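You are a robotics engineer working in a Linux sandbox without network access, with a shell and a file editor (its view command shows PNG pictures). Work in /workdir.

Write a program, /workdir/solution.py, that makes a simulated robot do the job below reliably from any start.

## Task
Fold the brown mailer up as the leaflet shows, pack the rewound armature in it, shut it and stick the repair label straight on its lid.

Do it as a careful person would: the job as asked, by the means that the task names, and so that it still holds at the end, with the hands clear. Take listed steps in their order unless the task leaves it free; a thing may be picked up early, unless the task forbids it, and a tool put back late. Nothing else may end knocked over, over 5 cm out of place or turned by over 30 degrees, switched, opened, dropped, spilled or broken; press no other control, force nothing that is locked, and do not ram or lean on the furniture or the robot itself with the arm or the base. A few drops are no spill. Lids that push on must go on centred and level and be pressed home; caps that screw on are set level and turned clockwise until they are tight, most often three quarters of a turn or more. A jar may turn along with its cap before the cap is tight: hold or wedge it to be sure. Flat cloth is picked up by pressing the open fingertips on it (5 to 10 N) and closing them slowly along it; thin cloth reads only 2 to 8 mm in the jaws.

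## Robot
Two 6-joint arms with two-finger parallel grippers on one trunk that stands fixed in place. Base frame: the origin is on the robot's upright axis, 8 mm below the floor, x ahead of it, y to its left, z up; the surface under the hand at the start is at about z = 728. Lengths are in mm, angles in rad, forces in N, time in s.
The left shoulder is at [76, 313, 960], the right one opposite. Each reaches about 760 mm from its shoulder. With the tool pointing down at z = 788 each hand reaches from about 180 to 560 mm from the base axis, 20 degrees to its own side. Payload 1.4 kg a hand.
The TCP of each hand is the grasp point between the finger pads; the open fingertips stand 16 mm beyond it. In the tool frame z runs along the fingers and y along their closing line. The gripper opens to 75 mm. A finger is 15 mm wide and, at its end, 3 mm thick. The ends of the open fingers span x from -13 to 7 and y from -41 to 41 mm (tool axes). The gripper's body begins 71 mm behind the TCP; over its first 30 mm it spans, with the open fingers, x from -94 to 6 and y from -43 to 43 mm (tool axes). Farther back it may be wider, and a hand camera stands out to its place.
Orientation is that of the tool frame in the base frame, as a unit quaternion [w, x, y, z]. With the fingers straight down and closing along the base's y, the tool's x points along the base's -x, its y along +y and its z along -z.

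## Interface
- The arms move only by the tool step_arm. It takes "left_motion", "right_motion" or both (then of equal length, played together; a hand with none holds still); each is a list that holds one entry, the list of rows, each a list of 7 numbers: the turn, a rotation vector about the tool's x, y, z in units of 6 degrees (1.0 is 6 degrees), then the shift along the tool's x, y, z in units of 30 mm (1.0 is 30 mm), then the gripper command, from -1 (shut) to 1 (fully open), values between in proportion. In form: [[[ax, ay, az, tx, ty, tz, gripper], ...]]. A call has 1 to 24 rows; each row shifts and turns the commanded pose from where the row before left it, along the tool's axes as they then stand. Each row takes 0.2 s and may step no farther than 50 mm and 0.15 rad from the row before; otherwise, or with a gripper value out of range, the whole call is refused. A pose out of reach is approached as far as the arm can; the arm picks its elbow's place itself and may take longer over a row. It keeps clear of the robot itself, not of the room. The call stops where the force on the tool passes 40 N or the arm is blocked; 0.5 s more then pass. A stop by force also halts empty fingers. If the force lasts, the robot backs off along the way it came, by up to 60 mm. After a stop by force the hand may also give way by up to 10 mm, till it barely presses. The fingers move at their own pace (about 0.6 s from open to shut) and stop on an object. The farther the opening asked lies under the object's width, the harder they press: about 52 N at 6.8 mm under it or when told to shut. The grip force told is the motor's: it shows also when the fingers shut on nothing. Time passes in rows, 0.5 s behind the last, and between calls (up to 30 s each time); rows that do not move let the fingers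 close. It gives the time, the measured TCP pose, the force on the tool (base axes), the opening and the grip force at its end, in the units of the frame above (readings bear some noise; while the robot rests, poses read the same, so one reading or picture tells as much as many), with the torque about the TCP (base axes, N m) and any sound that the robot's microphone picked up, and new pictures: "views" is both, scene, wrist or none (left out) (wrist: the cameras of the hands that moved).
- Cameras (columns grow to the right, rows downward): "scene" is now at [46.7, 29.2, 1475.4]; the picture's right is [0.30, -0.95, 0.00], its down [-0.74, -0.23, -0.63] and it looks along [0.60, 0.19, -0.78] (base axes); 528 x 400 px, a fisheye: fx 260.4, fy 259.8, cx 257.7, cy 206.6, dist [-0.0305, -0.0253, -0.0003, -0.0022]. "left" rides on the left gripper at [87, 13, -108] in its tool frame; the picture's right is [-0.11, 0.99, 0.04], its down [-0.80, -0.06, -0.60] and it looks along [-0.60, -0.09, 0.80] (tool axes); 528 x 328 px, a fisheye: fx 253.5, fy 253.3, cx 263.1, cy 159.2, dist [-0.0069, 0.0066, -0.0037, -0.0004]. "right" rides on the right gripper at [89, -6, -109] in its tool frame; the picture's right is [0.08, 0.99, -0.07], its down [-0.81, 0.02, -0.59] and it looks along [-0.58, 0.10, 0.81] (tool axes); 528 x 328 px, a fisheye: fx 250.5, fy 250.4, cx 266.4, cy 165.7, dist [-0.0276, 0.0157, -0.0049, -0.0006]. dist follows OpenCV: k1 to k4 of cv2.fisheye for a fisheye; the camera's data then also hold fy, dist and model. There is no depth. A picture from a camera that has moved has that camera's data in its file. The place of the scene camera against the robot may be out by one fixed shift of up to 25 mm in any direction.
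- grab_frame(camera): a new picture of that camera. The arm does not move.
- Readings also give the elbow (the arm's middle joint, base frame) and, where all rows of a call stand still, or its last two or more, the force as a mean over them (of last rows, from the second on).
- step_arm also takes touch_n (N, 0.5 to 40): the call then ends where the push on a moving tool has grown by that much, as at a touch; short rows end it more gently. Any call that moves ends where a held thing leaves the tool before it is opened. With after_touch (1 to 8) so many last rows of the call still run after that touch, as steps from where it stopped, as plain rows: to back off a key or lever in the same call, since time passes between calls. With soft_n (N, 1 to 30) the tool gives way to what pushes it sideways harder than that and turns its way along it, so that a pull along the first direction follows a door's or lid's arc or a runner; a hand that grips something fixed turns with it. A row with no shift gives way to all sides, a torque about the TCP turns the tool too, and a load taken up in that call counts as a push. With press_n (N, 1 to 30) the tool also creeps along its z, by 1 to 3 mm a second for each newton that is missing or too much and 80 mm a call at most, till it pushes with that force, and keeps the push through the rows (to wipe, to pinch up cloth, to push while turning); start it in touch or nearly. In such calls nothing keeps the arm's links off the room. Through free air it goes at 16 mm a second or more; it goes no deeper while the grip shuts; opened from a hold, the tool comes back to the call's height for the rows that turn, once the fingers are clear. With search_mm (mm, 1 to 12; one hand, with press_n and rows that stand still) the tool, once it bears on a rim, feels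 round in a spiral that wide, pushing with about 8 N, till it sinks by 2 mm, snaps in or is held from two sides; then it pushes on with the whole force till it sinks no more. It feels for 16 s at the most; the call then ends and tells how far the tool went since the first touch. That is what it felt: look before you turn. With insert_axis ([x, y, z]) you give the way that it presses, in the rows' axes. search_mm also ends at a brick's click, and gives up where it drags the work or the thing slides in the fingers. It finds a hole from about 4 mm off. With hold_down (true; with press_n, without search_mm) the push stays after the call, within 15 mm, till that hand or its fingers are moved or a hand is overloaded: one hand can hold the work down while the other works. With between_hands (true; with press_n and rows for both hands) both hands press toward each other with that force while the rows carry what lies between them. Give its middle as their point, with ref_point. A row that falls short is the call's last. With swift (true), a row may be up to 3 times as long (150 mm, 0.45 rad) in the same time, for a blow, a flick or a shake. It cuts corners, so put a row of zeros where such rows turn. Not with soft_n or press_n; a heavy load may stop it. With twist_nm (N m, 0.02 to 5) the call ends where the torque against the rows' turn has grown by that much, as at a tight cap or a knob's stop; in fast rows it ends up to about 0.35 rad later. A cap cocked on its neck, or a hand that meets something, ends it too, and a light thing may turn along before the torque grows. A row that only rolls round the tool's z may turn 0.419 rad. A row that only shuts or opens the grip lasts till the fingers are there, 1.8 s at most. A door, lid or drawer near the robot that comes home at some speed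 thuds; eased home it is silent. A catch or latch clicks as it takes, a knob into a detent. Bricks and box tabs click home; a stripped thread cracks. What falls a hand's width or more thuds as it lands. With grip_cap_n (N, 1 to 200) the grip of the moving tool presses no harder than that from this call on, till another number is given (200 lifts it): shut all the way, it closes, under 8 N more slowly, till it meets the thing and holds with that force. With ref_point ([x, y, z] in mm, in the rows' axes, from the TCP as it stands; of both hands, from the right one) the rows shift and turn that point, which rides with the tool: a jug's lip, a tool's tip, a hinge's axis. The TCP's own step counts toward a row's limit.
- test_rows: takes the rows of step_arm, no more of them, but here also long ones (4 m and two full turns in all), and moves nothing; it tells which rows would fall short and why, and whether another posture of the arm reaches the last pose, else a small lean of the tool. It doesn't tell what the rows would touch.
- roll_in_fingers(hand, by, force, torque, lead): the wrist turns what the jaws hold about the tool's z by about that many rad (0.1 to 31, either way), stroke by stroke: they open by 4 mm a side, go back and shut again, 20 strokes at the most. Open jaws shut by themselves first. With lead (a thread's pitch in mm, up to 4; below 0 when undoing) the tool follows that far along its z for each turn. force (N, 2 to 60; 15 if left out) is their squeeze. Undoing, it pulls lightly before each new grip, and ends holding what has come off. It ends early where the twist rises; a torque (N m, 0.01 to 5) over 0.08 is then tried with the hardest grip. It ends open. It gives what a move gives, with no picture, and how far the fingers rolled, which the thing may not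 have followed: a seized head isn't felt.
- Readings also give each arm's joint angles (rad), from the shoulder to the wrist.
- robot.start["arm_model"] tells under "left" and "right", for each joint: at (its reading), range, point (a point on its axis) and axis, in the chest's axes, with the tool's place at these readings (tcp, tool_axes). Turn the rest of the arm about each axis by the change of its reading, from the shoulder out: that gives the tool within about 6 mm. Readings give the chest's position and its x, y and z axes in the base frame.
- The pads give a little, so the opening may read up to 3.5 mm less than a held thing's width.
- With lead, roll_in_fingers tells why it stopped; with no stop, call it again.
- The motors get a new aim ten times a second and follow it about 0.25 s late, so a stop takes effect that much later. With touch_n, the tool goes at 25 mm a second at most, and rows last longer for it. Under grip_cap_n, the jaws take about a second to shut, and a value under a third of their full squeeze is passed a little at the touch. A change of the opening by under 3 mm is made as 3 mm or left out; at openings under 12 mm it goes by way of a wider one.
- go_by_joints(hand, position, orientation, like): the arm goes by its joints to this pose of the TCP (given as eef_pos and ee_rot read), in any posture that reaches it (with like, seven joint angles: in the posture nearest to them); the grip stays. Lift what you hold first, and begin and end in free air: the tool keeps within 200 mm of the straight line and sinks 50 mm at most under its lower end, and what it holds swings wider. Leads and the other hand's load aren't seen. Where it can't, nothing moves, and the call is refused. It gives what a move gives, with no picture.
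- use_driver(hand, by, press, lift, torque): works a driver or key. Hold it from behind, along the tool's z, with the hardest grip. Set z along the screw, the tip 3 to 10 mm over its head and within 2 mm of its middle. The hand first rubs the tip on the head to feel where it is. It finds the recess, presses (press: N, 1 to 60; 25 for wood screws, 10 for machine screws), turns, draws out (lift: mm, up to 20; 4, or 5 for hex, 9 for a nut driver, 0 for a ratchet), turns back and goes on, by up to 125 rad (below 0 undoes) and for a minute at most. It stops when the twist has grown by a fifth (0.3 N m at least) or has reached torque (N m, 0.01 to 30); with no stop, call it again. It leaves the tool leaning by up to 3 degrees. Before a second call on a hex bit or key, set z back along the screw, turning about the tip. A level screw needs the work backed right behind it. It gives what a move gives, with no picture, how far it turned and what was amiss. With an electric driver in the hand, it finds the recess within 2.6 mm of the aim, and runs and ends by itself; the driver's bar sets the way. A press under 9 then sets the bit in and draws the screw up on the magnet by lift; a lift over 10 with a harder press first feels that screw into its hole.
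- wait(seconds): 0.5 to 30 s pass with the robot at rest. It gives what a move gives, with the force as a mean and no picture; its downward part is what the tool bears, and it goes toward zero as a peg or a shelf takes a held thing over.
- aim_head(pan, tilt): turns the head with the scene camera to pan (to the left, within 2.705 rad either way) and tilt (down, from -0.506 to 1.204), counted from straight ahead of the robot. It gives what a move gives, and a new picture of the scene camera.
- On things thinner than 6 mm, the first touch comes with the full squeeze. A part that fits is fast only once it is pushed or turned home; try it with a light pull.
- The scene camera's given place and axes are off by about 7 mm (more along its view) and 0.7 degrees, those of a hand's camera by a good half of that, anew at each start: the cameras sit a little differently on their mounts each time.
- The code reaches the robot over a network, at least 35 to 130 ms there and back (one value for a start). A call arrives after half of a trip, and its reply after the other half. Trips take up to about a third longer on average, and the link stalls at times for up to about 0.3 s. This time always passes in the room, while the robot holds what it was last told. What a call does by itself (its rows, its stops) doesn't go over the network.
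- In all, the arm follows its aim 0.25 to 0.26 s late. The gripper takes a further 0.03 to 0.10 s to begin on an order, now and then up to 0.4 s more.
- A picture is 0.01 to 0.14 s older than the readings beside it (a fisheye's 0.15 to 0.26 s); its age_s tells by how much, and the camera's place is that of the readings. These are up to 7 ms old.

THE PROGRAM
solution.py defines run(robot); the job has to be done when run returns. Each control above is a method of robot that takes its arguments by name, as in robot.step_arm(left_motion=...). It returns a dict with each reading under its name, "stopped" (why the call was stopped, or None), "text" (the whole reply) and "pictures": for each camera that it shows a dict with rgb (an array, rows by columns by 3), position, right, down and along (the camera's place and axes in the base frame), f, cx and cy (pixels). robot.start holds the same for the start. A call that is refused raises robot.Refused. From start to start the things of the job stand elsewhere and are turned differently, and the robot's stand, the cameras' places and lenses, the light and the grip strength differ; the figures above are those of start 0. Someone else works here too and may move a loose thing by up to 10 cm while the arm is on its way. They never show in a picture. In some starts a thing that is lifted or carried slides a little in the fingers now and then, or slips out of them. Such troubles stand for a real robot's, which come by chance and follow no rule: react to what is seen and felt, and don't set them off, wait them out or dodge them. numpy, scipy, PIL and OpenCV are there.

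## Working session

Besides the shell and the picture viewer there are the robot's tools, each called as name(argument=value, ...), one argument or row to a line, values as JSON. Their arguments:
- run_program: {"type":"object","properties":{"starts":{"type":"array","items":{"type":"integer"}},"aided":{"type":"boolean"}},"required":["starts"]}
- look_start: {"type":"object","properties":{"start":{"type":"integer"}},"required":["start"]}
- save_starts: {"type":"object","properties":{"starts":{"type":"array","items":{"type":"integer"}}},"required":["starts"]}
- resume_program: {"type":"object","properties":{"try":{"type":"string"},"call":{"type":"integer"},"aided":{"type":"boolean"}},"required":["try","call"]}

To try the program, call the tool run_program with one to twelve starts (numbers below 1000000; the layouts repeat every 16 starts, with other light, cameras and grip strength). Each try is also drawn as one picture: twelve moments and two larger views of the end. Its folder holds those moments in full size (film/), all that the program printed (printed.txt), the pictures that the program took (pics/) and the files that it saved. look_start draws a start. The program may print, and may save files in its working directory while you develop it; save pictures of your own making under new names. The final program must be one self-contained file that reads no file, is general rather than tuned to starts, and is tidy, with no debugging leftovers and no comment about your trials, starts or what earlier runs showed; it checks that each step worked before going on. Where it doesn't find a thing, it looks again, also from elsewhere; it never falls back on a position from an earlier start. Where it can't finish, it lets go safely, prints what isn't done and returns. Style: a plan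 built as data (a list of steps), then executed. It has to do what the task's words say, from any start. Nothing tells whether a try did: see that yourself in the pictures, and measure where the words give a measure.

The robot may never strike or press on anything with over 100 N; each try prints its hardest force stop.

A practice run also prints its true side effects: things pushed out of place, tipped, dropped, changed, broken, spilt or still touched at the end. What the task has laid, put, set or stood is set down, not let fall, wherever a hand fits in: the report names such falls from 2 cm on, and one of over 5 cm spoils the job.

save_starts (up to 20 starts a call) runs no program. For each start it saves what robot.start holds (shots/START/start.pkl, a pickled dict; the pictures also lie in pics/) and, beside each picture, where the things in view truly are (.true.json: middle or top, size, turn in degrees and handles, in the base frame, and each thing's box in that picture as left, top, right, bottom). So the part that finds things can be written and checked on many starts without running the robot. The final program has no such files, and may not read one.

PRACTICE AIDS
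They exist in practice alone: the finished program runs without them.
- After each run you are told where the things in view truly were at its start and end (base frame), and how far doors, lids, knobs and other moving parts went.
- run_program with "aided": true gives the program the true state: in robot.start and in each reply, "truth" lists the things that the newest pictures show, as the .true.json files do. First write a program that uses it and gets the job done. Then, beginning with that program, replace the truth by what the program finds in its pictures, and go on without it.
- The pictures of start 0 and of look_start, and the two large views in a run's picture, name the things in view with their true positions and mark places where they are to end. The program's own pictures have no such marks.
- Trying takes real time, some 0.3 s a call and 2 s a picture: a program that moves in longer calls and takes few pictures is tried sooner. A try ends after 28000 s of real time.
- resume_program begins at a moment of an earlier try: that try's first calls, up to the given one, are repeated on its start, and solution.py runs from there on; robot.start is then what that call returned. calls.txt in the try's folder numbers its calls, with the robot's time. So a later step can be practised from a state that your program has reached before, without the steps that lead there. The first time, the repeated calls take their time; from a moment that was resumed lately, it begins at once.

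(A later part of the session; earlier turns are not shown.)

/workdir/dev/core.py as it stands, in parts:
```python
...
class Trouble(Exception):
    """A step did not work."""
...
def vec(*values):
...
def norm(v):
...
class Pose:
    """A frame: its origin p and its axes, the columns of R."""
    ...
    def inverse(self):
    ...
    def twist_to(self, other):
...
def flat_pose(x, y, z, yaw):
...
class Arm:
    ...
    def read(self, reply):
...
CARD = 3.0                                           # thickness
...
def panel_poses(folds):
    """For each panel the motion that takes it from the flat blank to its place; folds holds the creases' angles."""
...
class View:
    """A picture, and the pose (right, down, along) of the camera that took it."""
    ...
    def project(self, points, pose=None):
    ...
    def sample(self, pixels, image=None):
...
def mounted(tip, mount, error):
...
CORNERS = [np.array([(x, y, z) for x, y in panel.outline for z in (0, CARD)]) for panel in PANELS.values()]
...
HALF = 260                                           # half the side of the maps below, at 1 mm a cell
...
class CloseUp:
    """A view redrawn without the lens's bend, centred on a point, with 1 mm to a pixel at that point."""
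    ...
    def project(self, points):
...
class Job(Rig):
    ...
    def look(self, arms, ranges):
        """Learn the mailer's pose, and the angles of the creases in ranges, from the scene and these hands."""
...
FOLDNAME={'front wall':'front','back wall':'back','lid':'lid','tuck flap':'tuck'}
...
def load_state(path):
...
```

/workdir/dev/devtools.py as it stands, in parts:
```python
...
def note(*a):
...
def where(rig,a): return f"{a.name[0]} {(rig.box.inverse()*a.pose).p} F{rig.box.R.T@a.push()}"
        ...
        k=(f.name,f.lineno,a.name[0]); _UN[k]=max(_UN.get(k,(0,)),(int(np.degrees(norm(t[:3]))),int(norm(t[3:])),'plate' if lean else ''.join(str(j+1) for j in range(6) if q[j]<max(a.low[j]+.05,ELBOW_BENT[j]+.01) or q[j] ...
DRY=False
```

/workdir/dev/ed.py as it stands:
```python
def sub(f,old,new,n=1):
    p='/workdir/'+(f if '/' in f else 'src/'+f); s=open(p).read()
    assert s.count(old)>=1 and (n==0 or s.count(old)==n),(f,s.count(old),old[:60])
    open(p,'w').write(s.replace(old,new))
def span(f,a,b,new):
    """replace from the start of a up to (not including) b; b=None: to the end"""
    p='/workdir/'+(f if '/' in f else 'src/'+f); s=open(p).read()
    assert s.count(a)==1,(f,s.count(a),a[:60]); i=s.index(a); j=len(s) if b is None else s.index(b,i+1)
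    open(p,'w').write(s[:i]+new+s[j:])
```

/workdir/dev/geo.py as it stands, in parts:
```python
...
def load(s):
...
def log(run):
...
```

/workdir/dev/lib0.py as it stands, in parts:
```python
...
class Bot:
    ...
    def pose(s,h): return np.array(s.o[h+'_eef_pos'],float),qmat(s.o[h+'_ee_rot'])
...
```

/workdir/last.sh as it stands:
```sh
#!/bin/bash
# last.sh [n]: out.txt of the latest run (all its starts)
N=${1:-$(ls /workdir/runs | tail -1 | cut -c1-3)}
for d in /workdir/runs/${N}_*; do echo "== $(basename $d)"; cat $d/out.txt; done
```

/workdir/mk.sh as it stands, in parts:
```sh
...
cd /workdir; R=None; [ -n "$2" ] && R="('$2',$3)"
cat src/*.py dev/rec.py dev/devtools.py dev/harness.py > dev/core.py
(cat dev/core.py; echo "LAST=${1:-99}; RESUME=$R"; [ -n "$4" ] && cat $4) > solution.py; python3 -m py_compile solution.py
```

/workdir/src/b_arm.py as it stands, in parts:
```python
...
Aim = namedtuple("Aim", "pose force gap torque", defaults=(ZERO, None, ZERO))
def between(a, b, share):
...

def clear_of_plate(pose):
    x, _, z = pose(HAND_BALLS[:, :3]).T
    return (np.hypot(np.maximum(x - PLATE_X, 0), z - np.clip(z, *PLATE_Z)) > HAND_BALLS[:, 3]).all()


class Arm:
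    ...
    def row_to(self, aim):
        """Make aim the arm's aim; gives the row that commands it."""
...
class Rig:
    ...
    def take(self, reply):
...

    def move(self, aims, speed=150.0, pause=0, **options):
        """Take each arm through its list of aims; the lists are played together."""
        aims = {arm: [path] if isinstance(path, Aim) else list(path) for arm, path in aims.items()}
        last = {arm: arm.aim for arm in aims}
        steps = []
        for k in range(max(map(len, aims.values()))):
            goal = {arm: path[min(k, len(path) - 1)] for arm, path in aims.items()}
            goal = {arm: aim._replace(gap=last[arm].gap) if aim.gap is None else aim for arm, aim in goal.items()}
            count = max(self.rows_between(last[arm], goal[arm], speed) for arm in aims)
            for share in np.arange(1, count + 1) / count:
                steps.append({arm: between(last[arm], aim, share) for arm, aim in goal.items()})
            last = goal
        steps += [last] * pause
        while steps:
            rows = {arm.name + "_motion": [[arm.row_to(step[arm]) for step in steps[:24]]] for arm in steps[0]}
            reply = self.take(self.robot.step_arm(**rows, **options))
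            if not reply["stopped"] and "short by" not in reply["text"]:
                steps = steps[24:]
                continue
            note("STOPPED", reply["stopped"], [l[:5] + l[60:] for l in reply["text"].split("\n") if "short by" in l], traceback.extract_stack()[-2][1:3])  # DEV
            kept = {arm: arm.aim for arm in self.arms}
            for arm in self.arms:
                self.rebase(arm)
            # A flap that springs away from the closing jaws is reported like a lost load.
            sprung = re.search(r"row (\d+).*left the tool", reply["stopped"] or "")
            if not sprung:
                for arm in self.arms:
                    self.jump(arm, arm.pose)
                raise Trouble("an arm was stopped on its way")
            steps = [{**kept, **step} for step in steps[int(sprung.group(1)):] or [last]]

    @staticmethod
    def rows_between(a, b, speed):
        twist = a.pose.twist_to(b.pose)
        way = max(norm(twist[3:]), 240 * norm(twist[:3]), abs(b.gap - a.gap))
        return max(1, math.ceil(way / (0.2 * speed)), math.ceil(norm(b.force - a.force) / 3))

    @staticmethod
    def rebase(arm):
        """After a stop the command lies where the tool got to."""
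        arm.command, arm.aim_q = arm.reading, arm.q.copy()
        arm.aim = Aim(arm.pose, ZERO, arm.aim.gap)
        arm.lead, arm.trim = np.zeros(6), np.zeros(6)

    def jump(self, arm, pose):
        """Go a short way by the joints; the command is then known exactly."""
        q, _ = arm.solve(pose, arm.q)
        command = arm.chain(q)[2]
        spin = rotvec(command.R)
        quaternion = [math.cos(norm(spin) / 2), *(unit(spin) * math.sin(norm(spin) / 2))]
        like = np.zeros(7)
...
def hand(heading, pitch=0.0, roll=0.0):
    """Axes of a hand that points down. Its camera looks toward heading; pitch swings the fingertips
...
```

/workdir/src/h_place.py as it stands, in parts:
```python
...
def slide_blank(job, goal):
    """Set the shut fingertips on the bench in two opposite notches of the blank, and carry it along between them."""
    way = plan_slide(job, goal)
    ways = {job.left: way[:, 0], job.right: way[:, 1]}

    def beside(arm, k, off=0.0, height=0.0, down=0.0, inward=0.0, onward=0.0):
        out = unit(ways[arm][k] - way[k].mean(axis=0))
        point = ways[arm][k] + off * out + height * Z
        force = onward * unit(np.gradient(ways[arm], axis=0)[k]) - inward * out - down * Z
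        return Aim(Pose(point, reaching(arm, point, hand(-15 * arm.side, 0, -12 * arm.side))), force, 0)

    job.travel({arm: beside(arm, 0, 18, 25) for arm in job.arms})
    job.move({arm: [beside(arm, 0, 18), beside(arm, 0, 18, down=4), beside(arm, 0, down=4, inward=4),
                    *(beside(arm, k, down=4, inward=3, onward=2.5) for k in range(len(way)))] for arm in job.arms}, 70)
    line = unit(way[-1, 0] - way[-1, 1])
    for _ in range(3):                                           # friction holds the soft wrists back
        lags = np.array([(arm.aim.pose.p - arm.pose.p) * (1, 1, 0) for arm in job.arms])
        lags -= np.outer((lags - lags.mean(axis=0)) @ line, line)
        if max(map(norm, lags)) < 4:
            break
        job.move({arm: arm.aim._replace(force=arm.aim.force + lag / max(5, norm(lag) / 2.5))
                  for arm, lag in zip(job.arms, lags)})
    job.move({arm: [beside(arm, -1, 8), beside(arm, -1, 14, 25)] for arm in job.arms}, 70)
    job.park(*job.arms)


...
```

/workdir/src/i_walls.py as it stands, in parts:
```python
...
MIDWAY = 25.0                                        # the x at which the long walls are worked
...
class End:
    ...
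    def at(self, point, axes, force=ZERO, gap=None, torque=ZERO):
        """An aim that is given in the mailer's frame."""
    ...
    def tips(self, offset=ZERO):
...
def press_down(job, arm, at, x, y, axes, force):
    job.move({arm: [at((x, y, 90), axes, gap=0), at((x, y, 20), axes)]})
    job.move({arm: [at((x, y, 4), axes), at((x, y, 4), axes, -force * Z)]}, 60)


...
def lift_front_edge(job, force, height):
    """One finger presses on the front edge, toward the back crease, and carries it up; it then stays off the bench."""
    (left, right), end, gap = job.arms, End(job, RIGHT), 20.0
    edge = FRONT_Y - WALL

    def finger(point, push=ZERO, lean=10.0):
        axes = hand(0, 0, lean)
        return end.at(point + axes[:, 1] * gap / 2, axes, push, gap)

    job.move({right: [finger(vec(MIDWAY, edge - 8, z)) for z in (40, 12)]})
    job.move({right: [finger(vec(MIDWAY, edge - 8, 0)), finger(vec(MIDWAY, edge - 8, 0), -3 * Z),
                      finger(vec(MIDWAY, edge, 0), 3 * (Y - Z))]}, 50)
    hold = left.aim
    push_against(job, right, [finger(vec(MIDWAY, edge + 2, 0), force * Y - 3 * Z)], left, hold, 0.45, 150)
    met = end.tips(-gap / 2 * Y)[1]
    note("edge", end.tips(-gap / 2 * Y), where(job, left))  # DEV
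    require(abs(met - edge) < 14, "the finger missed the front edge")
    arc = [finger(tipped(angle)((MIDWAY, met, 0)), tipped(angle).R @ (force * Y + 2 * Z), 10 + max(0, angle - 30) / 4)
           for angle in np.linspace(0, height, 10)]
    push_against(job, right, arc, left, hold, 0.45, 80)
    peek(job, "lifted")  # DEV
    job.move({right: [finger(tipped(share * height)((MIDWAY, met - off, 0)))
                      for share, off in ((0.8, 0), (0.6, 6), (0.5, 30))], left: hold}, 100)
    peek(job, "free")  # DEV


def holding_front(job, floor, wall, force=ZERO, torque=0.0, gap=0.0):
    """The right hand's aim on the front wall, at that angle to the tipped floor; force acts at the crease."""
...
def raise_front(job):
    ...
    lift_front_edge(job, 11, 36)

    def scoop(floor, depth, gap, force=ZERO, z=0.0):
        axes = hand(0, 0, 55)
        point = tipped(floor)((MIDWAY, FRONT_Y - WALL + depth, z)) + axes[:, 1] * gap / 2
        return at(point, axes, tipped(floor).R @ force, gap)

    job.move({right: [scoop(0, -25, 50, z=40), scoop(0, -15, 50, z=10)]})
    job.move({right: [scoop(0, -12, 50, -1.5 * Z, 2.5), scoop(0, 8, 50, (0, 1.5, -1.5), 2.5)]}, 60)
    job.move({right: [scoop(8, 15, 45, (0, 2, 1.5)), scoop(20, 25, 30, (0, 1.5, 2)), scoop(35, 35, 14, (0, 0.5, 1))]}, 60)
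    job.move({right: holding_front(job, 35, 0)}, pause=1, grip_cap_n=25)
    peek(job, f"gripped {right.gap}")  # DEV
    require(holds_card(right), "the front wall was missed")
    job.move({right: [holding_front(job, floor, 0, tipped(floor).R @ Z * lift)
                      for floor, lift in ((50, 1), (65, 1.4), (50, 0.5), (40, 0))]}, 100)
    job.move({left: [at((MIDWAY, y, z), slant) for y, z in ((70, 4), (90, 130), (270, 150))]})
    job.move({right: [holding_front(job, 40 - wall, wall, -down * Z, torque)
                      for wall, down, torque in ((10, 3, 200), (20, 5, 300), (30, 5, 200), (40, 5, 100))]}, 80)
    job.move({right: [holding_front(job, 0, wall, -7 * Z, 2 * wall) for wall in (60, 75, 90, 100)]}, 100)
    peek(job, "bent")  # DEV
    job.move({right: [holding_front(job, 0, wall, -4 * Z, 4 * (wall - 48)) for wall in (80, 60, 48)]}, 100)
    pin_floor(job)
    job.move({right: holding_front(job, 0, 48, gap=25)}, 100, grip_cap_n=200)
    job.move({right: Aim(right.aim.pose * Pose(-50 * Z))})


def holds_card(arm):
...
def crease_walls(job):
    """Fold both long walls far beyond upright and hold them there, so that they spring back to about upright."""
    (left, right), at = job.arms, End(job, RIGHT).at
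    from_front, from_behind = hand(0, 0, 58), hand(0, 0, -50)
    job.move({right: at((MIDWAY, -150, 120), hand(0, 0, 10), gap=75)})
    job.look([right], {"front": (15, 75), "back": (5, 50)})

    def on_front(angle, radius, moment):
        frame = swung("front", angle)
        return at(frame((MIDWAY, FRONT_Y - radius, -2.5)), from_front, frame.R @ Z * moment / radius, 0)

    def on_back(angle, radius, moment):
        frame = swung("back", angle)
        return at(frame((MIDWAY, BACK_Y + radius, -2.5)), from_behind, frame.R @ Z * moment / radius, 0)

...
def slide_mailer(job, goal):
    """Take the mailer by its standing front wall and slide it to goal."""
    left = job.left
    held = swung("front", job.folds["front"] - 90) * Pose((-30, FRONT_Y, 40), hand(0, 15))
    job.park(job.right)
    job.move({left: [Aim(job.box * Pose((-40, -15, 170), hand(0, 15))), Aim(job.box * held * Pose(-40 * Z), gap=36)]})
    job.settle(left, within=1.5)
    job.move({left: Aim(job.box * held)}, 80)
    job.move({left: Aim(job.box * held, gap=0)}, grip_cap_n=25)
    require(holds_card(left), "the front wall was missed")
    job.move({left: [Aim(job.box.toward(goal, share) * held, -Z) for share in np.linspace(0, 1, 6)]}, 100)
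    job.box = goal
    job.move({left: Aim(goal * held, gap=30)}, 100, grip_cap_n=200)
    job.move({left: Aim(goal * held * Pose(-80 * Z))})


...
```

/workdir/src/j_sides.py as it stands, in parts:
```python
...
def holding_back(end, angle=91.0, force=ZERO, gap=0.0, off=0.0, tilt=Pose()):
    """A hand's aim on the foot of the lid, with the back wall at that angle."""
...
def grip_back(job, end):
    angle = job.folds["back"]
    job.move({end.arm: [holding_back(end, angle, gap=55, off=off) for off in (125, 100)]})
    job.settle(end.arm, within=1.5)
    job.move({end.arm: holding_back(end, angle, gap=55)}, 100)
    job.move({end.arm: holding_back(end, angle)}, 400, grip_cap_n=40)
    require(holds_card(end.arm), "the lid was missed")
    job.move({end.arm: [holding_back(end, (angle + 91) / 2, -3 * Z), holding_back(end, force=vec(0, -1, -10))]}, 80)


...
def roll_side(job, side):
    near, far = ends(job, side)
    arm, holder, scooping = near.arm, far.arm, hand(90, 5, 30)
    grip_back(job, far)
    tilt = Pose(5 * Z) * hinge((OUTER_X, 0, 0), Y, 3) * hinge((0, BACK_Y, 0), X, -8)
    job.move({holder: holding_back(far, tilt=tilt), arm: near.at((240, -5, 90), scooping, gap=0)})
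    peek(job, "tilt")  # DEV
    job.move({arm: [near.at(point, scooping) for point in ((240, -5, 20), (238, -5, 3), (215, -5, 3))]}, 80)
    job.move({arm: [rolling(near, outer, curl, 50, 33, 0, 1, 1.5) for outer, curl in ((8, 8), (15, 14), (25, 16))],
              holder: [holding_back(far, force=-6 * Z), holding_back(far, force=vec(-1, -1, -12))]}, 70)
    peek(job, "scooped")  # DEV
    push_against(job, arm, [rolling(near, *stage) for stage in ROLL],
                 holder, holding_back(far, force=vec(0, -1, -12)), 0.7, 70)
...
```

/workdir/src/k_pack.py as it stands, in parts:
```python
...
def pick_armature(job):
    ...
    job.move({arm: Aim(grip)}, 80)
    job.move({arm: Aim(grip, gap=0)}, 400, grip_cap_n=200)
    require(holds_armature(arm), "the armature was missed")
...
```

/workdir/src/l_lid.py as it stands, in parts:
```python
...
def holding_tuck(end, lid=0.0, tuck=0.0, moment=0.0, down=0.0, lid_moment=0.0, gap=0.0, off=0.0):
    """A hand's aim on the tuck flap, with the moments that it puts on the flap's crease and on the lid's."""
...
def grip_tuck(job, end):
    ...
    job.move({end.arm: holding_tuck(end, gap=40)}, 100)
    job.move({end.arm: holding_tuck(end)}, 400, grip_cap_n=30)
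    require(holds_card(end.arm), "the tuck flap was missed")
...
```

```bash
cd /workdir && cat > dev/show.py <<'E'
# show.py RUN STEP FROM TO : tips in the believed box frame at the end of each call
import sys; sys.path.insert(0,'/workdir/dev')
from core import *
from geo import log
import glob
np.set_printoptions(precision=0,suppress=True,linewidth=200)
L=log(sys.argv[1]); d=glob.glob(f'/workdir/runs/{sys.argv[1]}*')[0]
job,n=load_state(sys.argv[2] if '/' in sys.argv[2] else f'{d}/state{sys.argv[2]}.pkl'); off=int(open(d+'/calls.txt').read().strip().split('\n')[-1].split()[0])-(len(L)-1)
I=lambda v:' '.join(str(int(round(x))) for x in v)
for i in range(int(sys.argv[3]),min(int(sys.argv[4])+1,len(L)+off)):
    nm,kw,o,tag=L[i-off]
    if nm=='grab_frame':
        cv2.imwrite(f'/workdir/tmp/p{i}.png',o['pictures'][kw['camera']]['rgb'][...,::-1]); print(i,kw['camera'],end='; '); continue
    for a in job.arms:
        if a.name+'_motion' in kw:
            a.read(o); print(i,a.name[0],len(kw[a.name+'_motion'][0]),'p',I(job.box.inverse()(a.pose.p)),'gap',a.gap,'q',I(np.degrees(a.q)),'F',I(o[a.name+'_force']),o.get('heard') or '')
E
python3 dev/show.py 086_start21 5 143 148; python3 dev/show.py 086_start16 11 292 297; python3 -c "
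import sys; sys.path.insert(0,'dev')
from core import *
job,n=load_state('runs/086_start21/state1.pkl'); print(np.degrees(job.right.low),np.degrees(job.right.high))"
```

```text
143 right; 144 left; 145 scene; 146 r 9 p 23 -106 30 gap 50.5 q -2 37 141 -16 38 17 F -2 0 5 
147 r 3 p 25 -95 22 gap 50.5 q 0 39 141 -22 39 23 F 0 0 -1 
292 r 6 p 148 52 142 gap 55.1 q 22 41 80 41 42 -64 F -5 -3 0 
293 r 6 p 67 52 84 gap 55.1 q 32 49 80 22 46 -50 F -4 -2 2 
294 r 1 p 66 52 81 gap 33.1 q 32 50 80 22 45 -50 F 3 0 0 
295 l 7 p -255 -80 219 gap 74.9 q -33 -10 120 68 55 -84 F -3 -6 -4 
296 l 7 p -213 -43 180 gap 74.9 q -3 10 107 62 90 -17 F -5 0 -2 
297 r 10 p 129 54 130 gap 53.2 q 25 43 80 37 42 -60 F -6 0 -1 
[-148.  -88.    2.  -88.    2. -118.] [173. 118. 175.  88. 178. 118.]
```

```bash
cd /workdir && cat > tmp/e.py <<'E'
import sys; sys.path.insert(0,'dev')
from ed import *
span('b_arm.py','    def move(self','    @staticmethod\n    def rebase','''    def move(self, aims, speed=150.0, pause=0, **options):
        """Take each arm through its list of aims; the lists are played together."""
        paths = {arm: [path] if isinstance(path, Aim) else list(path) for arm, path in aims.items()}
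        steps = subdivided([{arm: path[min(k, len(path) - 1)] for arm, path in paths.items()}
                            for k in range(max(map(len, paths.values())) + pause)], speed)
        stops = 0
        while steps:
            rows = {arm.name + "_motion": [[arm.row_to(step[arm]) for step in steps[:24]]] for arm in steps[0]}
            reply = self.take(self.robot.step_arm(**rows, **options))
            if not reply["stopped"] and "short by" not in reply["text"]:
                steps = steps[24:]
                continue
            stopped(reply)  # DEV
            stops += 1
            kept = {arm: arm.aim for arm in self.arms}
            for arm in self.arms:
                self.rebase(arm)
            # A jolt passes, and a flap that springs from the closing jaws is reported like a lost load.
            passing = re.search(r"row (\\d+).*(left the tool|passed its limit)", reply["stopped"] or "")
            if not passing or stops > 2:
                for arm in self.arms:
                    self.jump(arm, arm.pose)
                raise Trouble("an arm was stopped on its way")
            steps = subdivided([{**kept, **step} for step in steps[int(passing.group(1)):] or steps[-1:]], 0.7 * speed)

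    def grip(self, arm, squeeze):
        """Shut the fingers with that force, and wait until they have come to rest."""
        for _ in range(4):
            before = arm.gap
            self.move({arm: arm.aim._replace(gap=0)}, 400, grip_cap_n=squeeze)
            if arm.gap < CARD or before - arm.gap < 0.5:
                return

''')
sub('b_arm.py','''def clear_of_plate''','''def rows_between(a, b, speed):
    twist, force = a.pose.twist_to(b.pose), b.force - a.force
    way = max(norm(twist[3:] + 1.5 * force), 240 * norm(twist[:3]), abs(b.gap - a.gap))
    return max(1, math.ceil(way / (0.2 * speed)), math.ceil(norm(force) / 3))


def subdivided(goals, speed):
    """The aims, row by row, that take the arms through the goals."""
    last, steps = {arm: arm.aim for arm in goals[0]}, []
    for goal in goals:
        goal = {arm: aim._replace(gap=last[arm].gap) if aim.gap is None else aim for arm, aim in goal.items()}
        count = max(rows_between(last[arm], aim, speed) for arm, aim in goal.items())
        steps += [{arm: between(last[arm], aim, (k + 1) / count) for arm, aim in goal.items()} for k in range(count)]
        last = goal
    return steps


def clear_of_plate''')
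sub('dev/devtools.py','DRY=False','''def stopped(r):
    note('STOPPED',(r['stopped'] or '')[11:85],*[l[:5]+l[60:] for l in r['text'].split('\\n') if 'short by' in l],[f[1:3] for f in traceback.extract_stack()[-4:-2]])''')
sub('i_walls.py','job.move({right: holding_front(job, 35, 0)}, pause=1, grip_cap_n=25)','job.move({right: holding_front(job, 35, 0)}, grip_cap_n=25)\n    job.grip(right, 25)')
sub('i_walls.py','job.move({left: Aim(job.box * held, gap=0)}, grip_cap_n=25)','job.grip(left, 25)')
sub('j_sides.py','job.move({end.arm: holding_back(end, angle)}, 400, grip_cap_n=40)','job.grip(end.arm, 40)')
sub('k_pack.py','job.move({arm: Aim(grip, gap=0)}, 400, grip_cap_n=200)','job.grip(arm, 200)')
sub('l_lid.py','job.move({end.arm: holding_tuck(end)}, 400, grip_cap_n=30)','job.grip(end.arm, 30)')
sub('i_walls.py','scoop(0, 8, 50, (0, 1.5, -1.5), 2.5)]}, 60)','scoop(0, 8, 50, (0, 1.5, -1.5), 2.5)]}, 30)')
sub('i_walls.py','3 * (Y - Z))]}, 50)','3 * (Y - Z))]}, 30)')
sub('i_walls.py','at((x, y, 4), axes, -force * Z)]}, 60)','at((x, y, 4), axes, -force * Z)]}, 30)')
sub('j_sides.py','''    job.move({arm: [near.at(point, scooping) for point in ((240, -5, 20), (238, -5, 3), (215, -5, 3))]}, 80)''','''    job.move({arm: near.at((240, -5, 15), scooping)}, 100)
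    job.move({arm: [near.at((x, -5, 3), scooping) for x in (238, 215)]}, 40)''')
sub('h_place.py','''    job.move({arm: [beside(arm, 0, 18), beside(arm, 0, 18, down=4), beside(arm, 0, down=4, inward=4),
''','''    job.move({arm: beside(arm, 0, 18, down=4) for arm in job.arms}, 30)
    job.move({arm: [beside(arm, 0, down=4, inward=4),
''')
sub('i_walls.py','''    job.move({right: at((MIDWAY, -150, 120), hand(0, 0, 10), gap=75)})
    job.look([right], {"front": (15, 75), "back": (5, 50)})
''','')
sub('i_walls.py','''    job.move({right: Aim(right.aim.pose * Pose(-50 * Z))})
''','''    job.move({right: Aim(right.aim.pose * Pose(-50 * Z))})
    job.folds.update(front=47, back=21)
''')
sub('i_walls.py','''    note("edge", end.tips(-gap / 2 * Y), where(job, left))  # DEV
''','')
E
python3 tmp/e.py && sed -i '/peek(job, "lifted")/d; /peek(job, "bent")/d; /peek(job, f"gripped/d' src/i_walls.py && ./mk.sh 99 "" "" dev/once.py
```

```text
(no output)
```

run_program(
  starts=[16,21,23],
  aided=true,
)

```text
start 16: the program ran to its end; ended at 688 s after 443 calls; force stops 0; side effects: none; picture: runs/087_start16/film.png
truly, at the start (base frame, mm): brown mailer middle [391.0, 82.0, 729.0], turned 83.0 degrees; rewound armature middle [510.0, 301.0, 746.0], turned -170.0 degrees; brown mailer inside top [387.0, 83.0, 731.0], turned 83.0 degrees; repair label middle [393.0, -305.0, 803.0], turned -73.0 degrees; brown mailer left back ear middle [302.0, -22.0, 729.0], turned to 0.0 degrees (shut 90.0, open 0.0); brown mailer left lid wing middle [228.0, -6.0, 729.0], turned to 0.0 degrees (shut 90.0, open 0.0); brown mailer left wall top middle [370.0, -77.0, 729.0], turned to -0.0 degrees (shut 90.0, open 0.0); brown mailer left inner wall middle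 [366.0, -109.0, 729.0], turned to -0.0 degrees (shut 90.0, open 0.0); brown mailer left outer wall middle [374.0, -44.0, 729.0], turned to -0.0 degrees (shut 90.0, open 0.0); brown mailer back wall middle [315.0, 92.0, 729.0], turned to -0.0 degrees (shut 90.0, open 0.0); brown mailer lid middle [241.0, 102.0, 729.0], turned to -0.0 degrees (shut 90.0, open 0.0); brown mailer left front ear middle [450.0, -41.0, 729.0], turned to -0.0 degrees (shut 90.0, open 0.0); brown mailer tuck flap middle [171.0, 111.0, 729.0], turned to -0.0 degrees (shut 90.0, open 0.0); label feeder middle [441.0, -290.0, 765.0], turned -73.0 degrees; brown mailer front wall middle [466.0, 73.0, 729.0], turned to -0.0 degrees (shut 90.0, open 0.0); brown mailer right lid wing middle [256.0, 209.0, 729.0], turned to 0.0 degrees (shut 90.0, open 0.0)
truly, at the end (base frame, mm): brown mailer middle [452.0, 123.0, 729.0], turned -88.0 degrees; rewound armature middle [443.0, 119.0, 749.0], turned 92.0 degrees; repair label middle [393.0, -305.0, 803.0], turned -73.0 degrees; label feeder middle [441.0, -290.0, 765.0], turned -73.0 degrees; brown mailer left lid wing middle [448.0, 210.0, 801.0], turned to 89.0 degrees (shut 90.0, open 0.0); brown mailer left wall top middle [449.0, 218.0, 788.0], turned to 94.3 degrees (shut 90.0, open 0.0); brown mailer left outer wall middle [449.0, 222.0, 759.0], turned to 89.5 degrees (shut 90.0, open 0.0); brown mailer left inner wall middle [449.0, 214.0, 759.0], turned to 85.0 degrees (shut 90.0, open 0.0); brown mailer tuck flap middle [405.0, 121.0, 845.0], turned to 44.8 degrees (shut 90.0, open 0.0); brown mailer lid middle [465.0, 124.0, 818.0], turned to 49.4 degrees (shut 90.0, open 0.0); brown mailer front wall middle [406.0, 122.0, 759.0], turned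 to 90.1 degrees (shut 90.0, open 0.0); brown mailer back wall middle [499.0, 125.0, 759.0], turned to 90.0 degrees (shut 90.0, open 0.0); brown mailer right lid wing middle [454.0, 37.0, 801.0], turned to 91.8 degrees (shut 90.0, open 0.0); brown mailer right wall top middle [455.0, 28.0, 788.0], turned to 94.6 degrees (shut 90.0, open 0.0); brown mailer right inner wall middle [455.0, 32.0, 759.0], turned to 84.7 degrees (shut 90.0, open 0.0); brown mailer right outer wall middle [456.0, 25.0, 759.0], turned to 89.6 degrees (shut 90.0, open 0.0)
truly, parts that move: brown mailer left back ear turns from 90 (shut) to 0 (open) degrees: 0 at the start, -21.3 to 156.5 on the way, 89.4 at the end; brown mailer left lid wing turns from 90 (shut) to 0 (open) degrees: 0 at the start, -1.3 to 171.6 on the way, 89 at the end; brown mailer left wall top turns from 90 (shut) to 0 (open) degrees: -0 at the start, -1.5 to 98.5 on the way, 94.3 at the end; brown mailer left inner wall turns from 90 (shut) to 0 (open) degrees: -0 at the start, -1.5 to 110.6 on the way, 85 at the end; brown mailer left outer wall turns from 90 (shut) to 0 (open) degrees: -0 at the start, -0 to 90.5 on the way, 89.5 at the end; brown mailer back wall turns from 90 (shut) to 0 (open) degrees: -0 at the start, -0 to 145.5 on the way, 90 at the end; brown mailer lid turns from 90 (shut) to 0 (open) degrees: -0 at the start, -2 to 86.4 on the way, 49.4 at the end; brown mailer left front ear turns from 90 (shut) to 0 (open) degrees: -0 at the start, -15.5 to 171 on the way, 89.4 at the end

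start 21: the program ran to its end; ended at 502 s after 308 calls; force stops 1, the hardest at 40 N; side effects: none; picture: runs/087_start21/film.png
truly, at the start (base frame, mm): brown mailer middle [292.0, -140.0, 723.0], turned 114.0 degrees; rewound armature middle [335.0, 195.0, 740.0], turned 60.0 degrees; brown mailer inside top [289.0, -142.0, 725.0], turned 114.0 degrees; repair label middle [468.0, -492.0, 797.0], turned -56.0 degrees; brown mailer right outer wall middle [241.0, -23.0, 723.0], turned to -0.0 degrees (shut 90.0, open 0.0); brown mailer right wall top middle [228.0, 7.0, 723.0], turned to -0.0 degrees (shut 90.0, open 0.0); brown mailer right front ear middle [314.0, -5.0, 723.0], turned to -0.0 degrees (shut 90.0, open 0.0); brown mailer right inner wall middle [215.0, 36.0, 723.0], turned to 0.0 degrees (shut 90.0, open 0.0); brown mailer right back ear middle [178.0, -65.0, 723.0], turned to 0.0 degrees (shut 90.0, open 0.0); brown mailer front wall middle [362.0, -110.0, 723.0], turned to -0.0 degrees (shut 90.0, open 0.0); brown mailer back wall middle [223.0, -171.0, 723.0], turned to -0.0 degrees (shut 90.0, open 0.0); brown mailer lid middle [154.0, -201.0, 723.0], turned to -0.0 degrees (shut 90.0, open 0.0); brown mailer left front ear middle [407.0, -216.0, 723.0], turned to -0.0 degrees (shut 90.0, open 0.0); brown mailer left lid wing middle [198.0, -300.0, 723.0], turned to 0.0 degrees (shut 90.0, open 0.0); brown mailer left outer wall middle [344.0, -258.0, 723.0], turned to -0.0 degrees (shut 90.0, open 0.0); brown mailer left back ear middle [270.0, -276.0, 723.0], turned to 0.0 degrees (shut 90.0, open 0.0)
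truly, at the end (base frame, mm): brown mailer middle [403.0, -10.0, 723.0], turned -84.0 degrees; rewound armature middle [366.0, 353.0, 740.0], turned 1.0 degrees; brown mailer inside top [407.0, -9.0, 725.0], turned -84.0 degrees; repair label middle [468.0, -492.0, 797.0], turned -56.0 degrees; brown mailer left inner wall middle [385.0, 182.0, 725.0], turned to -0.0 degrees (shut 90.0, open 0.0); brown mailer right inner wall middle [415.0, -128.0, 802.0], turned to 14.5 degrees (shut 90.0, open 0.0); brown mailer left wall top middle [388.0, 150.0, 724.0], turned to 0.1 degrees (shut 90.0, open 0.0); brown mailer right wall top middle [416.0, -143.0, 773.0], turned to 52.6 degrees (shut 90.0, open 0.0); brown mailer left lid wing middle [454.0, 104.0, 826.0], turned to -0.4 degrees (shut 90.0, open 0.0); brown mailer left outer wall middle [391.0, 118.0, 724.0], turned to 0.8 degrees (shut 90.0, open 0.0); label feeder middle [510.0, -464.0, 759.0], turned -56.0 degrees; brown mailer right outer wall middle [415.0, -126.0, 747.0], turned to 52.1 degrees (shut 90.0, open 0.0); brown mailer right lid wing middle [475.0, -112.0, 826.0], turned to -1.3 degrees (shut 90.0, open 0.0); brown mailer left front ear middle [366.0, 78.0, 753.0], turned to 100.0 degrees (shut 90.0, open 0.0); brown mailer right front ear middle [383.0, -104.0, 753.0], turned to 100.2 degrees (shut 90.0, open 0.0); brown mailer left back ear middle [425.0, 87.0, 754.0], turned to 90.9 degrees (shut 90.0, open 0.0)
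truly, parts that move: brown mailer right outer wall turns from 90 (shut) to 0 (open) degrees: -0 at the start, -0.9 to 93.4 on the way, 52.1 at the end; brown mailer right wall top turns from 90 (shut) to 0 (open) degrees: -0 at the start, -0.5 to 91.7 on the way, 52.6 at the end; brown mailer right front ear turns from 90 (shut) to 0 (open) degrees: -0 at the start, -17.2 to 170.6 on the way, 100.2 at the end; brown mailer right inner wall turns from 90 (shut) to 0 (open) degrees: 0 at the start, -0.4 to 22.9 on the way, 14.5 at the end; brown mailer right back ear turns from 90 (shut) to 0 (open) degrees: 0 at the start, -72.2 to 1.8 on the way, -40.1 at the end; brown mailer front wall turns from 90 (shut) to 0 (open) degrees: -0 at the start, -0 to 144.3 on the way, 85.7 at the end; brown mailer back wall turns from 90 (shut) to 0 (open) degrees: -0 at the start, -0 to 148.5 on the way, 81.5 at the end; brown mailer lid turns from 90 (shut) to 0 (open) degrees: -0 at the start, -1.7 to 8.2 on the way, 1 at the end

start 23: the program ran to its end; ended at 428 s after 266 calls; force stops 1, the hardest at 40 N; side effects: none; picture: runs/087_start23/film.png
truly, at the start (base frame, mm): brown mailer middle [335.0, 4.0, 724.0], turned -75.0 degrees; rewound armature middle [213.0, 337.0, 741.0], turned 52.0 degrees; brown mailer inside top [339.0, 5.0, 726.0], turned -75.0 degrees; repair label middle [413.0, -435.0, 798.0], turned -54.0 degrees; brown mailer left back ear middle [378.0, 134.0, 724.0], turned to 0.0 degrees (shut 90.0, open 0.0); brown mailer left wall top middle [294.0, 160.0, 724.0], turned to -0.0 degrees (shut 90.0, open 0.0); brown mailer left outer wall middle [302.0, 128.0, 724.0], turned to -0.0 degrees (shut 90.0, open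 0.0); brown mailer left inner wall middle [286.0, 191.0, 724.0], turned to -0.0 degrees (shut 90.0, open 0.0); brown mailer left lid wing middle [453.0, 147.0, 724.0], turned to 0.0 degrees (shut 90.0, open 0.0); brown mailer right inner wall middle [383.0, -182.0, 724.0], turned to -0.0 degrees (shut 90.0, open 0.0); brown mailer right wall top middle [375.0, -151.0, 724.0], turned to -0.0 degrees (shut 90.0, open 0.0); brown mailer left front ear middle [234.0, 97.0, 724.0], turned to -0.0 degrees (shut 90.0, open 0.0); brown mailer right outer wall middle [367.0, -119.0, 724.0], turned to -0.0 degrees (shut 90.0, open 0.0); brown mailer back wall middle [408.0, 24.0, 724.0], turned to -0.0 degrees (shut 90.0, open 0.0); brown mailer right front ear middle [292.0, -126.0, 724.0], turned to -0.0 degrees (shut 90.0, open 0.0); brown mailer lid middle [480.0, 42.0, 724.0], turned to -0.0 degrees (shut 90.0, open 0.0)
truly, at the end (base frame, mm): brown mailer middle [389.0, 7.0, 724.0], turned -85.0 degrees; rewound armature middle [213.0, 337.0, 741.0], turned 52.0 degrees; brown mailer inside top [392.0, 7.0, 726.0], turned -85.0 degrees; repair label middle [413.0, -435.0, 798.0], turned -54.0 degrees; label feeder middle [454.0, -406.0, 760.0], turned -54.0 degrees; brown mailer left inner wall middle [372.0, 199.0, 726.0], turned to -0.1 degrees (shut 90.0, open 0.0); brown mailer right inner wall middle [405.0, -184.0, 734.0], turned to -1.0 degrees (shut 90.0, open 0.0); brown mailer left wall top middle [375.0, 167.0, 725.0], turned to 0.1 degrees (shut 90.0, open 0.0); brown mailer left lid wing middle [450.0, 121.0, 825.0], turned to -1.0 degrees (shut 90.0, open 0.0); brown mailer left front ear middle [338.0, 112.0, 755.0], turned to 45.5 degrees (shut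 90.0, open 0.0); brown mailer right wall top middle [402.0, -153.0, 725.0], turned to 15.8 degrees (shut 90.0, open 0.0); brown mailer left outer wall middle [377.0, 134.0, 725.0], turned to 0.6 degrees (shut 90.0, open 0.0); brown mailer left back ear middle [414.0, 109.0, 756.0], turned to 77.6 degrees (shut 90.0, open 0.0); brown mailer right front ear middle [360.0, -99.0, 757.0], turned to 67.4 degrees (shut 90.0, open 0.0); brown mailer right lid wing middle [468.0, -95.0, 825.0], turned to 0.1 degrees (shut 90.0, open 0.0); brown mailer right outer wall middle [400.0, -121.0, 725.0], turned to 0.0 degrees (shut 90.0, open 0.0)
truly, parts that move: brown mailer left back ear turns from 90 (shut) to 0 (open) degrees: 0 at the start, -2.8 to 132.1 on the way, 77.6 at the end; brown mailer left wall top turns from 90 (shut) to 0 (open) degrees: -0 at the start, -0.2 to 0.1 on the way, 0.1 at the end; brown mailer left outer wall turns from 90 (shut) to 0 (open) degrees: -0 at the start, -0 to 2.9 on the way, 0.6 at the end; brown mailer left inner wall turns from 90 (shut) to 0 (open) degrees: -0 at the start, -0.4 to -0 on the way, -0.1 at the end; brown mailer left lid wing turns from 90 (shut) to 0 (open) degrees: 0 at the start, -1.7 to 0.3 on the way, -1 at the end; brown mailer right inner wall turns from 90 (shut) to 0 (open) degrees: -0 at the start, -1 to 13.1 on the way, -1 at the end; brown mailer right wall top turns from 90 (shut) to 0 (open) degrees: -0 at the start, -0 to 41.4 on the way, 15.8 at the end; brown mailer left front ear turns from 90 (shut) to 0 (open) degrees: -0 at the start, -16.5 to 81.8 on the way, 45.5 at the end
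```

```bash
cd /workdir && ./last.sh
```

```text
== 087_start16
survey [0.83, 0.77, 0.96] | #5 0:wake (391, 82, 83) err 20,5,-0 | 
calib 8 1.2 | #25 1:learn_roughly frame [3.4 0.4 4.6] (391, 82, 83) | 
survey [0.79, 0.76, 0.96] | places [342. 95. 722.9] [395. 130. 722.9] | aside [370. 520. 722.9] 45.0 47.1 | armature [508. 300. 722.9] -175.0 0.7 | #43 2:clear_way (391, 82, 83) err -1,2,0 | 
388 81 82 | 368 85 28 | 361 86 13 | 342 98 -11 | #68 3:turn_sideways (344, 98, -12) err -2,-1,-1 | 
calib 23 1.2 | #120 4:learn_exactly frame [3. -2.8 1.6] (344, 98, -12) | 
 look |  .free tilt 5 B=5 | #148 5:raise_front (343, 99, -12) B=20 F=48 | 
 .under F=142 Lfe=-11 Rfe=-11 |  .both B=136 Lfe=-16 Rfe=-16 |  .down B=146 F=85 Lbe=-21 Lfe=-3 Rbe=-21 Rfe=-3 |  look err 2,0,1 B=86 Lbe=-8(0) Rbe=-8(0) | UNR crease_walls:1204l(9, 0, '4') #173 6:crease_walls (339, 90, -12) err 2,0,1 | 
#181 7:turn_to_face (400, 123, -84) err 4,1,1 B=80 F=82 | 
 look |  .ear F=79 Lfe=171 |  .ear B=75 Lbe=156 Lfe=102 |  look err -2,-2,0 F=85 Lbe=93 | #210 8:fold_ears (401, 125, -84) err -2,-2,0 | 
 look err -2,-1,0 |  .ear F=80 Rfe=168 |  .ear B=71 Rbe=157 Rfe=100 |  look F=85 Rbe=93 | #239 9:fold_ears (403, 124, -84) | 
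 .tilt err 3,-4,0 tilt 3 B=81 |  .scooped err -1,-2,0 B=88 lid=3 Ri=12 Ro=22 Rt=13 |  .rolled Rfe=93 Ri=60 Ro=90 Rt=96 |  .open Rbe=89 Rfe=89 Ri=106 Rt=74 |  .drawn Ri=99 Rt=82 | True |  look F=88 lid=0 Ri=84(90) Rt=95(90) | #283 10:roll_side (403, 120, -84) | 
 .tilt tilt 6 |  .scooped err 2,-1,0 Li=14 Lo=17 Lt=15 |  .rolled err 2,-1,0 Lfe=93 Li=60 Lo=90 Lt=98 |  .open err 1,-3,0 Lfe=89 Li=107 Lt=73 |  .drawn err 1,-3,0 Li=99 Lt=81 | True |  look Li=84(90) Lt=95(90) | #330 11:roll_side (405, 124, -84) | 
 look | armature [372. 532. 725.9] -130.0 0.8 |  . err 0,-3,1 | [8.1 -0.8 26.1] 179.6 11 | #356 12:pack (402, 124, -83) err 0,-3,1 | 
 look | #373 13:fold_wing (401, 123, -83) err 1,-2,1 Lw=89 | 
 look err 1,-2,0 | #387 14:fold_wing (400, 123, -83) err 1,-3,0 Rw=92 | 
 look |  .tuck err -2,4,-1 Lbe=89 tuck=79 |  .lid err -2,8,-3 tilt 2 B=91 lid=44 tuck=27 | UNR fold_tuck:1578l(11, 0, '4') #408 15:fold_tuck (405, 124, -85) err -1,4,-1 lid=23 tuck=39 | 
 look |  .wedge lid=33 tuck=54 |  .wedge err 2,40,-3 lid=51 tuck=57 |  .wedge err 2,40,-3 lid=70 tuck=47 |  .wedge err 2,40,-3 lid=85 |  look lid=49 tuck=45(90) | shut the lid: the lid did not stay shut
#443 16:shut_lid (452, 123, -88) | 
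cpu 67.1 | == 087_start21
survey [0.53, 0.9, 0.91] | #5 0:wake (292, -140, 114) err 12,6,1 | 
calib 8 0.9 | #25 1:learn_roughly frame [-8.2 0.3 -5.8] (292, -140, 114) | 
survey [0.55, 0.9, 0.9] | places [352. -45. 727.3] [395. 10. 727.3] | aside [370. 360. 727.3] 0.0 56.4 | armature [340. 200. 727.3] 55.0 0.7 | #42 2:clear_way (292, -140, 114) err -0,-2,-0 | 
298 -141 112 | 385 -21 112 | STOPPED row 1 (right hand): the force on the tool passed its limit at 40 N (the re [(1051, 'turn_sideways'), (1039, 'slide_blank')] | 369 -30 30 | 367 -32 13 | 342 -46 -15 | #80 3:turn_sideways (329, -45, -14) err -2,-1,-0 | 
calib 24 1.8 | #132 4:learn_exactly frame [-8.3 -5.3 -4. ] (329, -45, -14) | 
 look |  .free tilt 6 B=6 | #160 5:raise_front (327, -45, -14) err -3,-1,0 B=21 F=48 | 
 .under err -3,-1,0 F=143 Lfe=-14 Rfe=-14 |  .both err -3,-1,0 B=137 Lbe=-3 Lfe=-17 Rbe=-3 Rfe=-17 |  .down err -3,-1,0 B=148 F=84 Lbe=-29 Lfe=-5 Rbe=-29 Rfe=-5 |  look err 5,0,-0 B=88 Lbe=-14(0) Rbe=-14(0) | #185 6:crease_walls (327, -48, -15) err 5,0,-0 | 
#197 7:turn_to_face (390, -3, -83) err 9,3,0 | 
 look err 3,2,-0 Rbe=-14(0) |  .ear err 4,2,-0 F=80 Lfe=169 |  .ear err 6,5,-2 B=74 Lbe=154 Lfe=100 |  look err 4,2,-0 F=86 Lbe=91(106) Lfe=100(90) Rbe=-14(0) | #226 8:fold_ears (393, -6, -85) err 4,2,-0 | 
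 look err 3,2,-0 Lbe=91(106) Lfe=100(90) |  .ear err 3,2,-0 F=78 Rfe=171 |  .ear err 3,2,-0 B=67 Rfe=101 |  look err 2,2,-0 F=86 Lbe=91(106) Lfe=100(90) Rfe=101(91) | #255 9:fold_ears (394, -6, -85) err 2,2,-0 | 
 .tilt err 6,3,-0 tilt 4 B=82 Lo=4 |  .scooped err 3,5,1 B=87 Lo=1 lid=6 Rbe=-19 Ri=11 Ro=27 Rt=12 |  .rolled err 0,18,5 Rbe=-71 Rfe=132 Ri=2 Ro=93 Rt=88 |  .open err 0,18,5 Rbe=-53 Rfe=99 Ri=10 Ro=85 Rt=91 |  .drawn err 0,18,5 Rbe=-57 Ri=21 Rt=87 | False |  look err 2,0,-0 B=82 Lbe=91(106) Lfe=100(90) lid=1 Rbe=-40(90) Rfe=100(90) Ri=14(90) Ro=52 Rt=53(90) | roll the right side wall over its ears: the side wall did not lock
#308 10:roll_side (403, -10, -84) err 2,0,-0 | 
cpu 44.1 | == 087_start23
survey [0.9, 0.66, 0.67] | #5 0:wake (335, 4, -75) err 14,-21,-0 | 
calib 8 1.9 | #25 1:learn_roughly frame [-14. -7.8 1.3] (335, 4, -75) | 
survey [0.92, 0.63, 0.67] | places [352. -45. 721.2] [395. 10. 721.2] | #28 2:clear_way (335, 4, -75) | 
349 12 -74 | 357 -44 -11 | #38 3:turn_sideways (344, -54, -12) | 
calib 23 1.1 | #90 4:learn_exactly frame [-11.9 -4.8 3. ] (344, -54, -12) | 
 look err 3,1,0 |  .free err 3,1,0 tilt 6 B=6 | STOPPED row 6 (right hand): the force on the tool passed its limit at 40 N (the re [(1656, 'perform'), (1154, 'raise_front')] | #119 5:raise_front (344, -52, -12) err 2,2,0 B=22 F=47 | 
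 .under err 2,2,0 F=142 Lfe=-12 Rfe=-12 |  .both err 3,1,0 B=137 Lfe=-16 Rfe=-16 |  .down err 1,-34,-4 B=76 F=85 Lfe=-4 Rfe=-4 |  look err 3,1,-1 | #144 6:crease_walls (335, -87, -16) err 3,1,-1 | 
#156 7:turn_to_face (382, 9, -85) err -4,-1,-1 | 
 look err 2,3,-1 F=83(70) Lfe=-4(6) |  .ear err 2,4,0 F=75 Lfe=82 |  .ear err 2,4,0 B=52 Lbe=132 Lfe=46 |  look err 1,3,-1 B=57 F=86(66) Lbe=78(73) Lfe=46(-1) | UNR push_ear:1288l(14, 0, 'plate') #185 8:fold_ears (386, 10, -86) err 1,3,-1 | 
 look err 2,3,-0 F=86(67) Lfe=46(-1) |  .ear err 4,6,-0 F=74 Rfe=172 |  .ear err 4,7,1 Rfe=102 |  look err -0,3,-0 F=86 Lfe=46(-1) Rfe=102(-3) | #214 9:fold_ears (390, 8, -85) err -0,3,-0 | 
 .tilt tilt 3 B=82 Lo=3 lid=3 |  .scooped tilt 3 B=85 lid=10 Ri=13 Ro=3 Rt=41 |  .rolled Ri=-1 Ro=0 Rt=16 |  .open Rfe=53 |  .drawn Rfe=38 | False |  look err -1,4,-0 B=76 F=72(81) Lfe=46(-1) lid=1 Rbe=-1(90) Rfe=67(90) Ri=-1(90) Rt=16(90) | roll the right side wall over its ears: the side wall did not lock
UNR grip_back:1329l(11, 0, '4') #266 10:roll_side (389, 7, -85) err -1,4,-0 | 
cpu 39.9 | 
```

```bash
cd /workdir && cat > dev/looks.py <<'E'
# collects the looks (scene+hands) of aided runs with the truth, for offline tests of the fit
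import sys; sys.path.insert(0,'/workdir/dev')
from core import *
from geo import log
import glob
def collect(run):
    L=log(run); d=glob.glob(f'/workdir/runs/{run}*')[0]; out=[]; T={}
    st=sorted((int(re.findall(r'state(\d+)',p)[0]),p) for p in glob.glob(d+'/state*.pkl'))
    if st[-1][0]<5: return out
    job,_=load_state(st[-1][1]); off=int(open(d+'/calls.txt').read().strip().split('\n')[-1].split()[0])-(len(L)-1)
    n5=load_state(d+'/state5.pkl')[1] if st[0][0]<=5 else 0
    for i,(nm,kw,o,tag) in enumerate(L):
        T.update({t['name']:t for t in o.get('truth') or []})
        if nm in('step_arm','go_by_joints'):
            for a in job.arms: a.read(o)
        if i+off>n5 and nm=='grab_frame' and not tag and kw['camera']=='right' and L[i-1][1].get('camera')=='left':
            views=[]
            for (_,k,oo,_),a in zip(L[i-2:i+1],(None,*job.arms)):
                v=View(oo['pictures'][k['camera']]); v.pose=mounted(a.pose,a.reading.inverse()*v.told,a.errors['camera']) if a else job.head*v.told; views.append(v)
            m=T['brown mailer']; b=job.dev*flat_pose(*(vec(*m['centre'])-1.5*Z),m['yaw'])
            out.append((f'{run}:{i+off}',views,flat_pose(*b.p[:2],job.level,b.yaw),{FOLDNAME[n[13:]]:t['now'] for n,t in T.items() if 'now' in t}))
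    return out
def draw(views,box,folds,name):
    rows=[]
    for v in views:
        c=CloseUp(v,box((0,10,45))); r,cc=np.mgrid[-HALF:HALF,-HALF:HALF]
        im=np.uint8(v.sample(v.project(c.pose(np.dstack([cc,r,np.full(r.shape,c.focus)])))))[...,::-1].copy()
        ev=cv2.cvtColor(np.uint8(127+c.evidence*100),cv2.COLOR_GRAY2BGR)
        for p,cs in zip(panel_poses(folds).values(),CORNERS): cv2.polylines(ev,[np.int32(c.project((box*p)(cs[::2])))],True,(0,0,255),1)
        rows.append(np.vstack([im[90:430,20:500],ev[90:430,20:500]]))
    cv2.imwrite(name,np.hstack(rows))
E
python3 - <<'E'
import sys; sys.path.insert(0,'/workdir/dev')
from looks import *
D=collect('087_start23'); print([d[0] for d in D]); draw(*D[4][1:],'/workdir/tmp/l.png')
E
```

```text
['087_start23:144', '087_start23:160', '087_start23:185', '087_start23:189', '087_start23:214', '087_start23:262']
```

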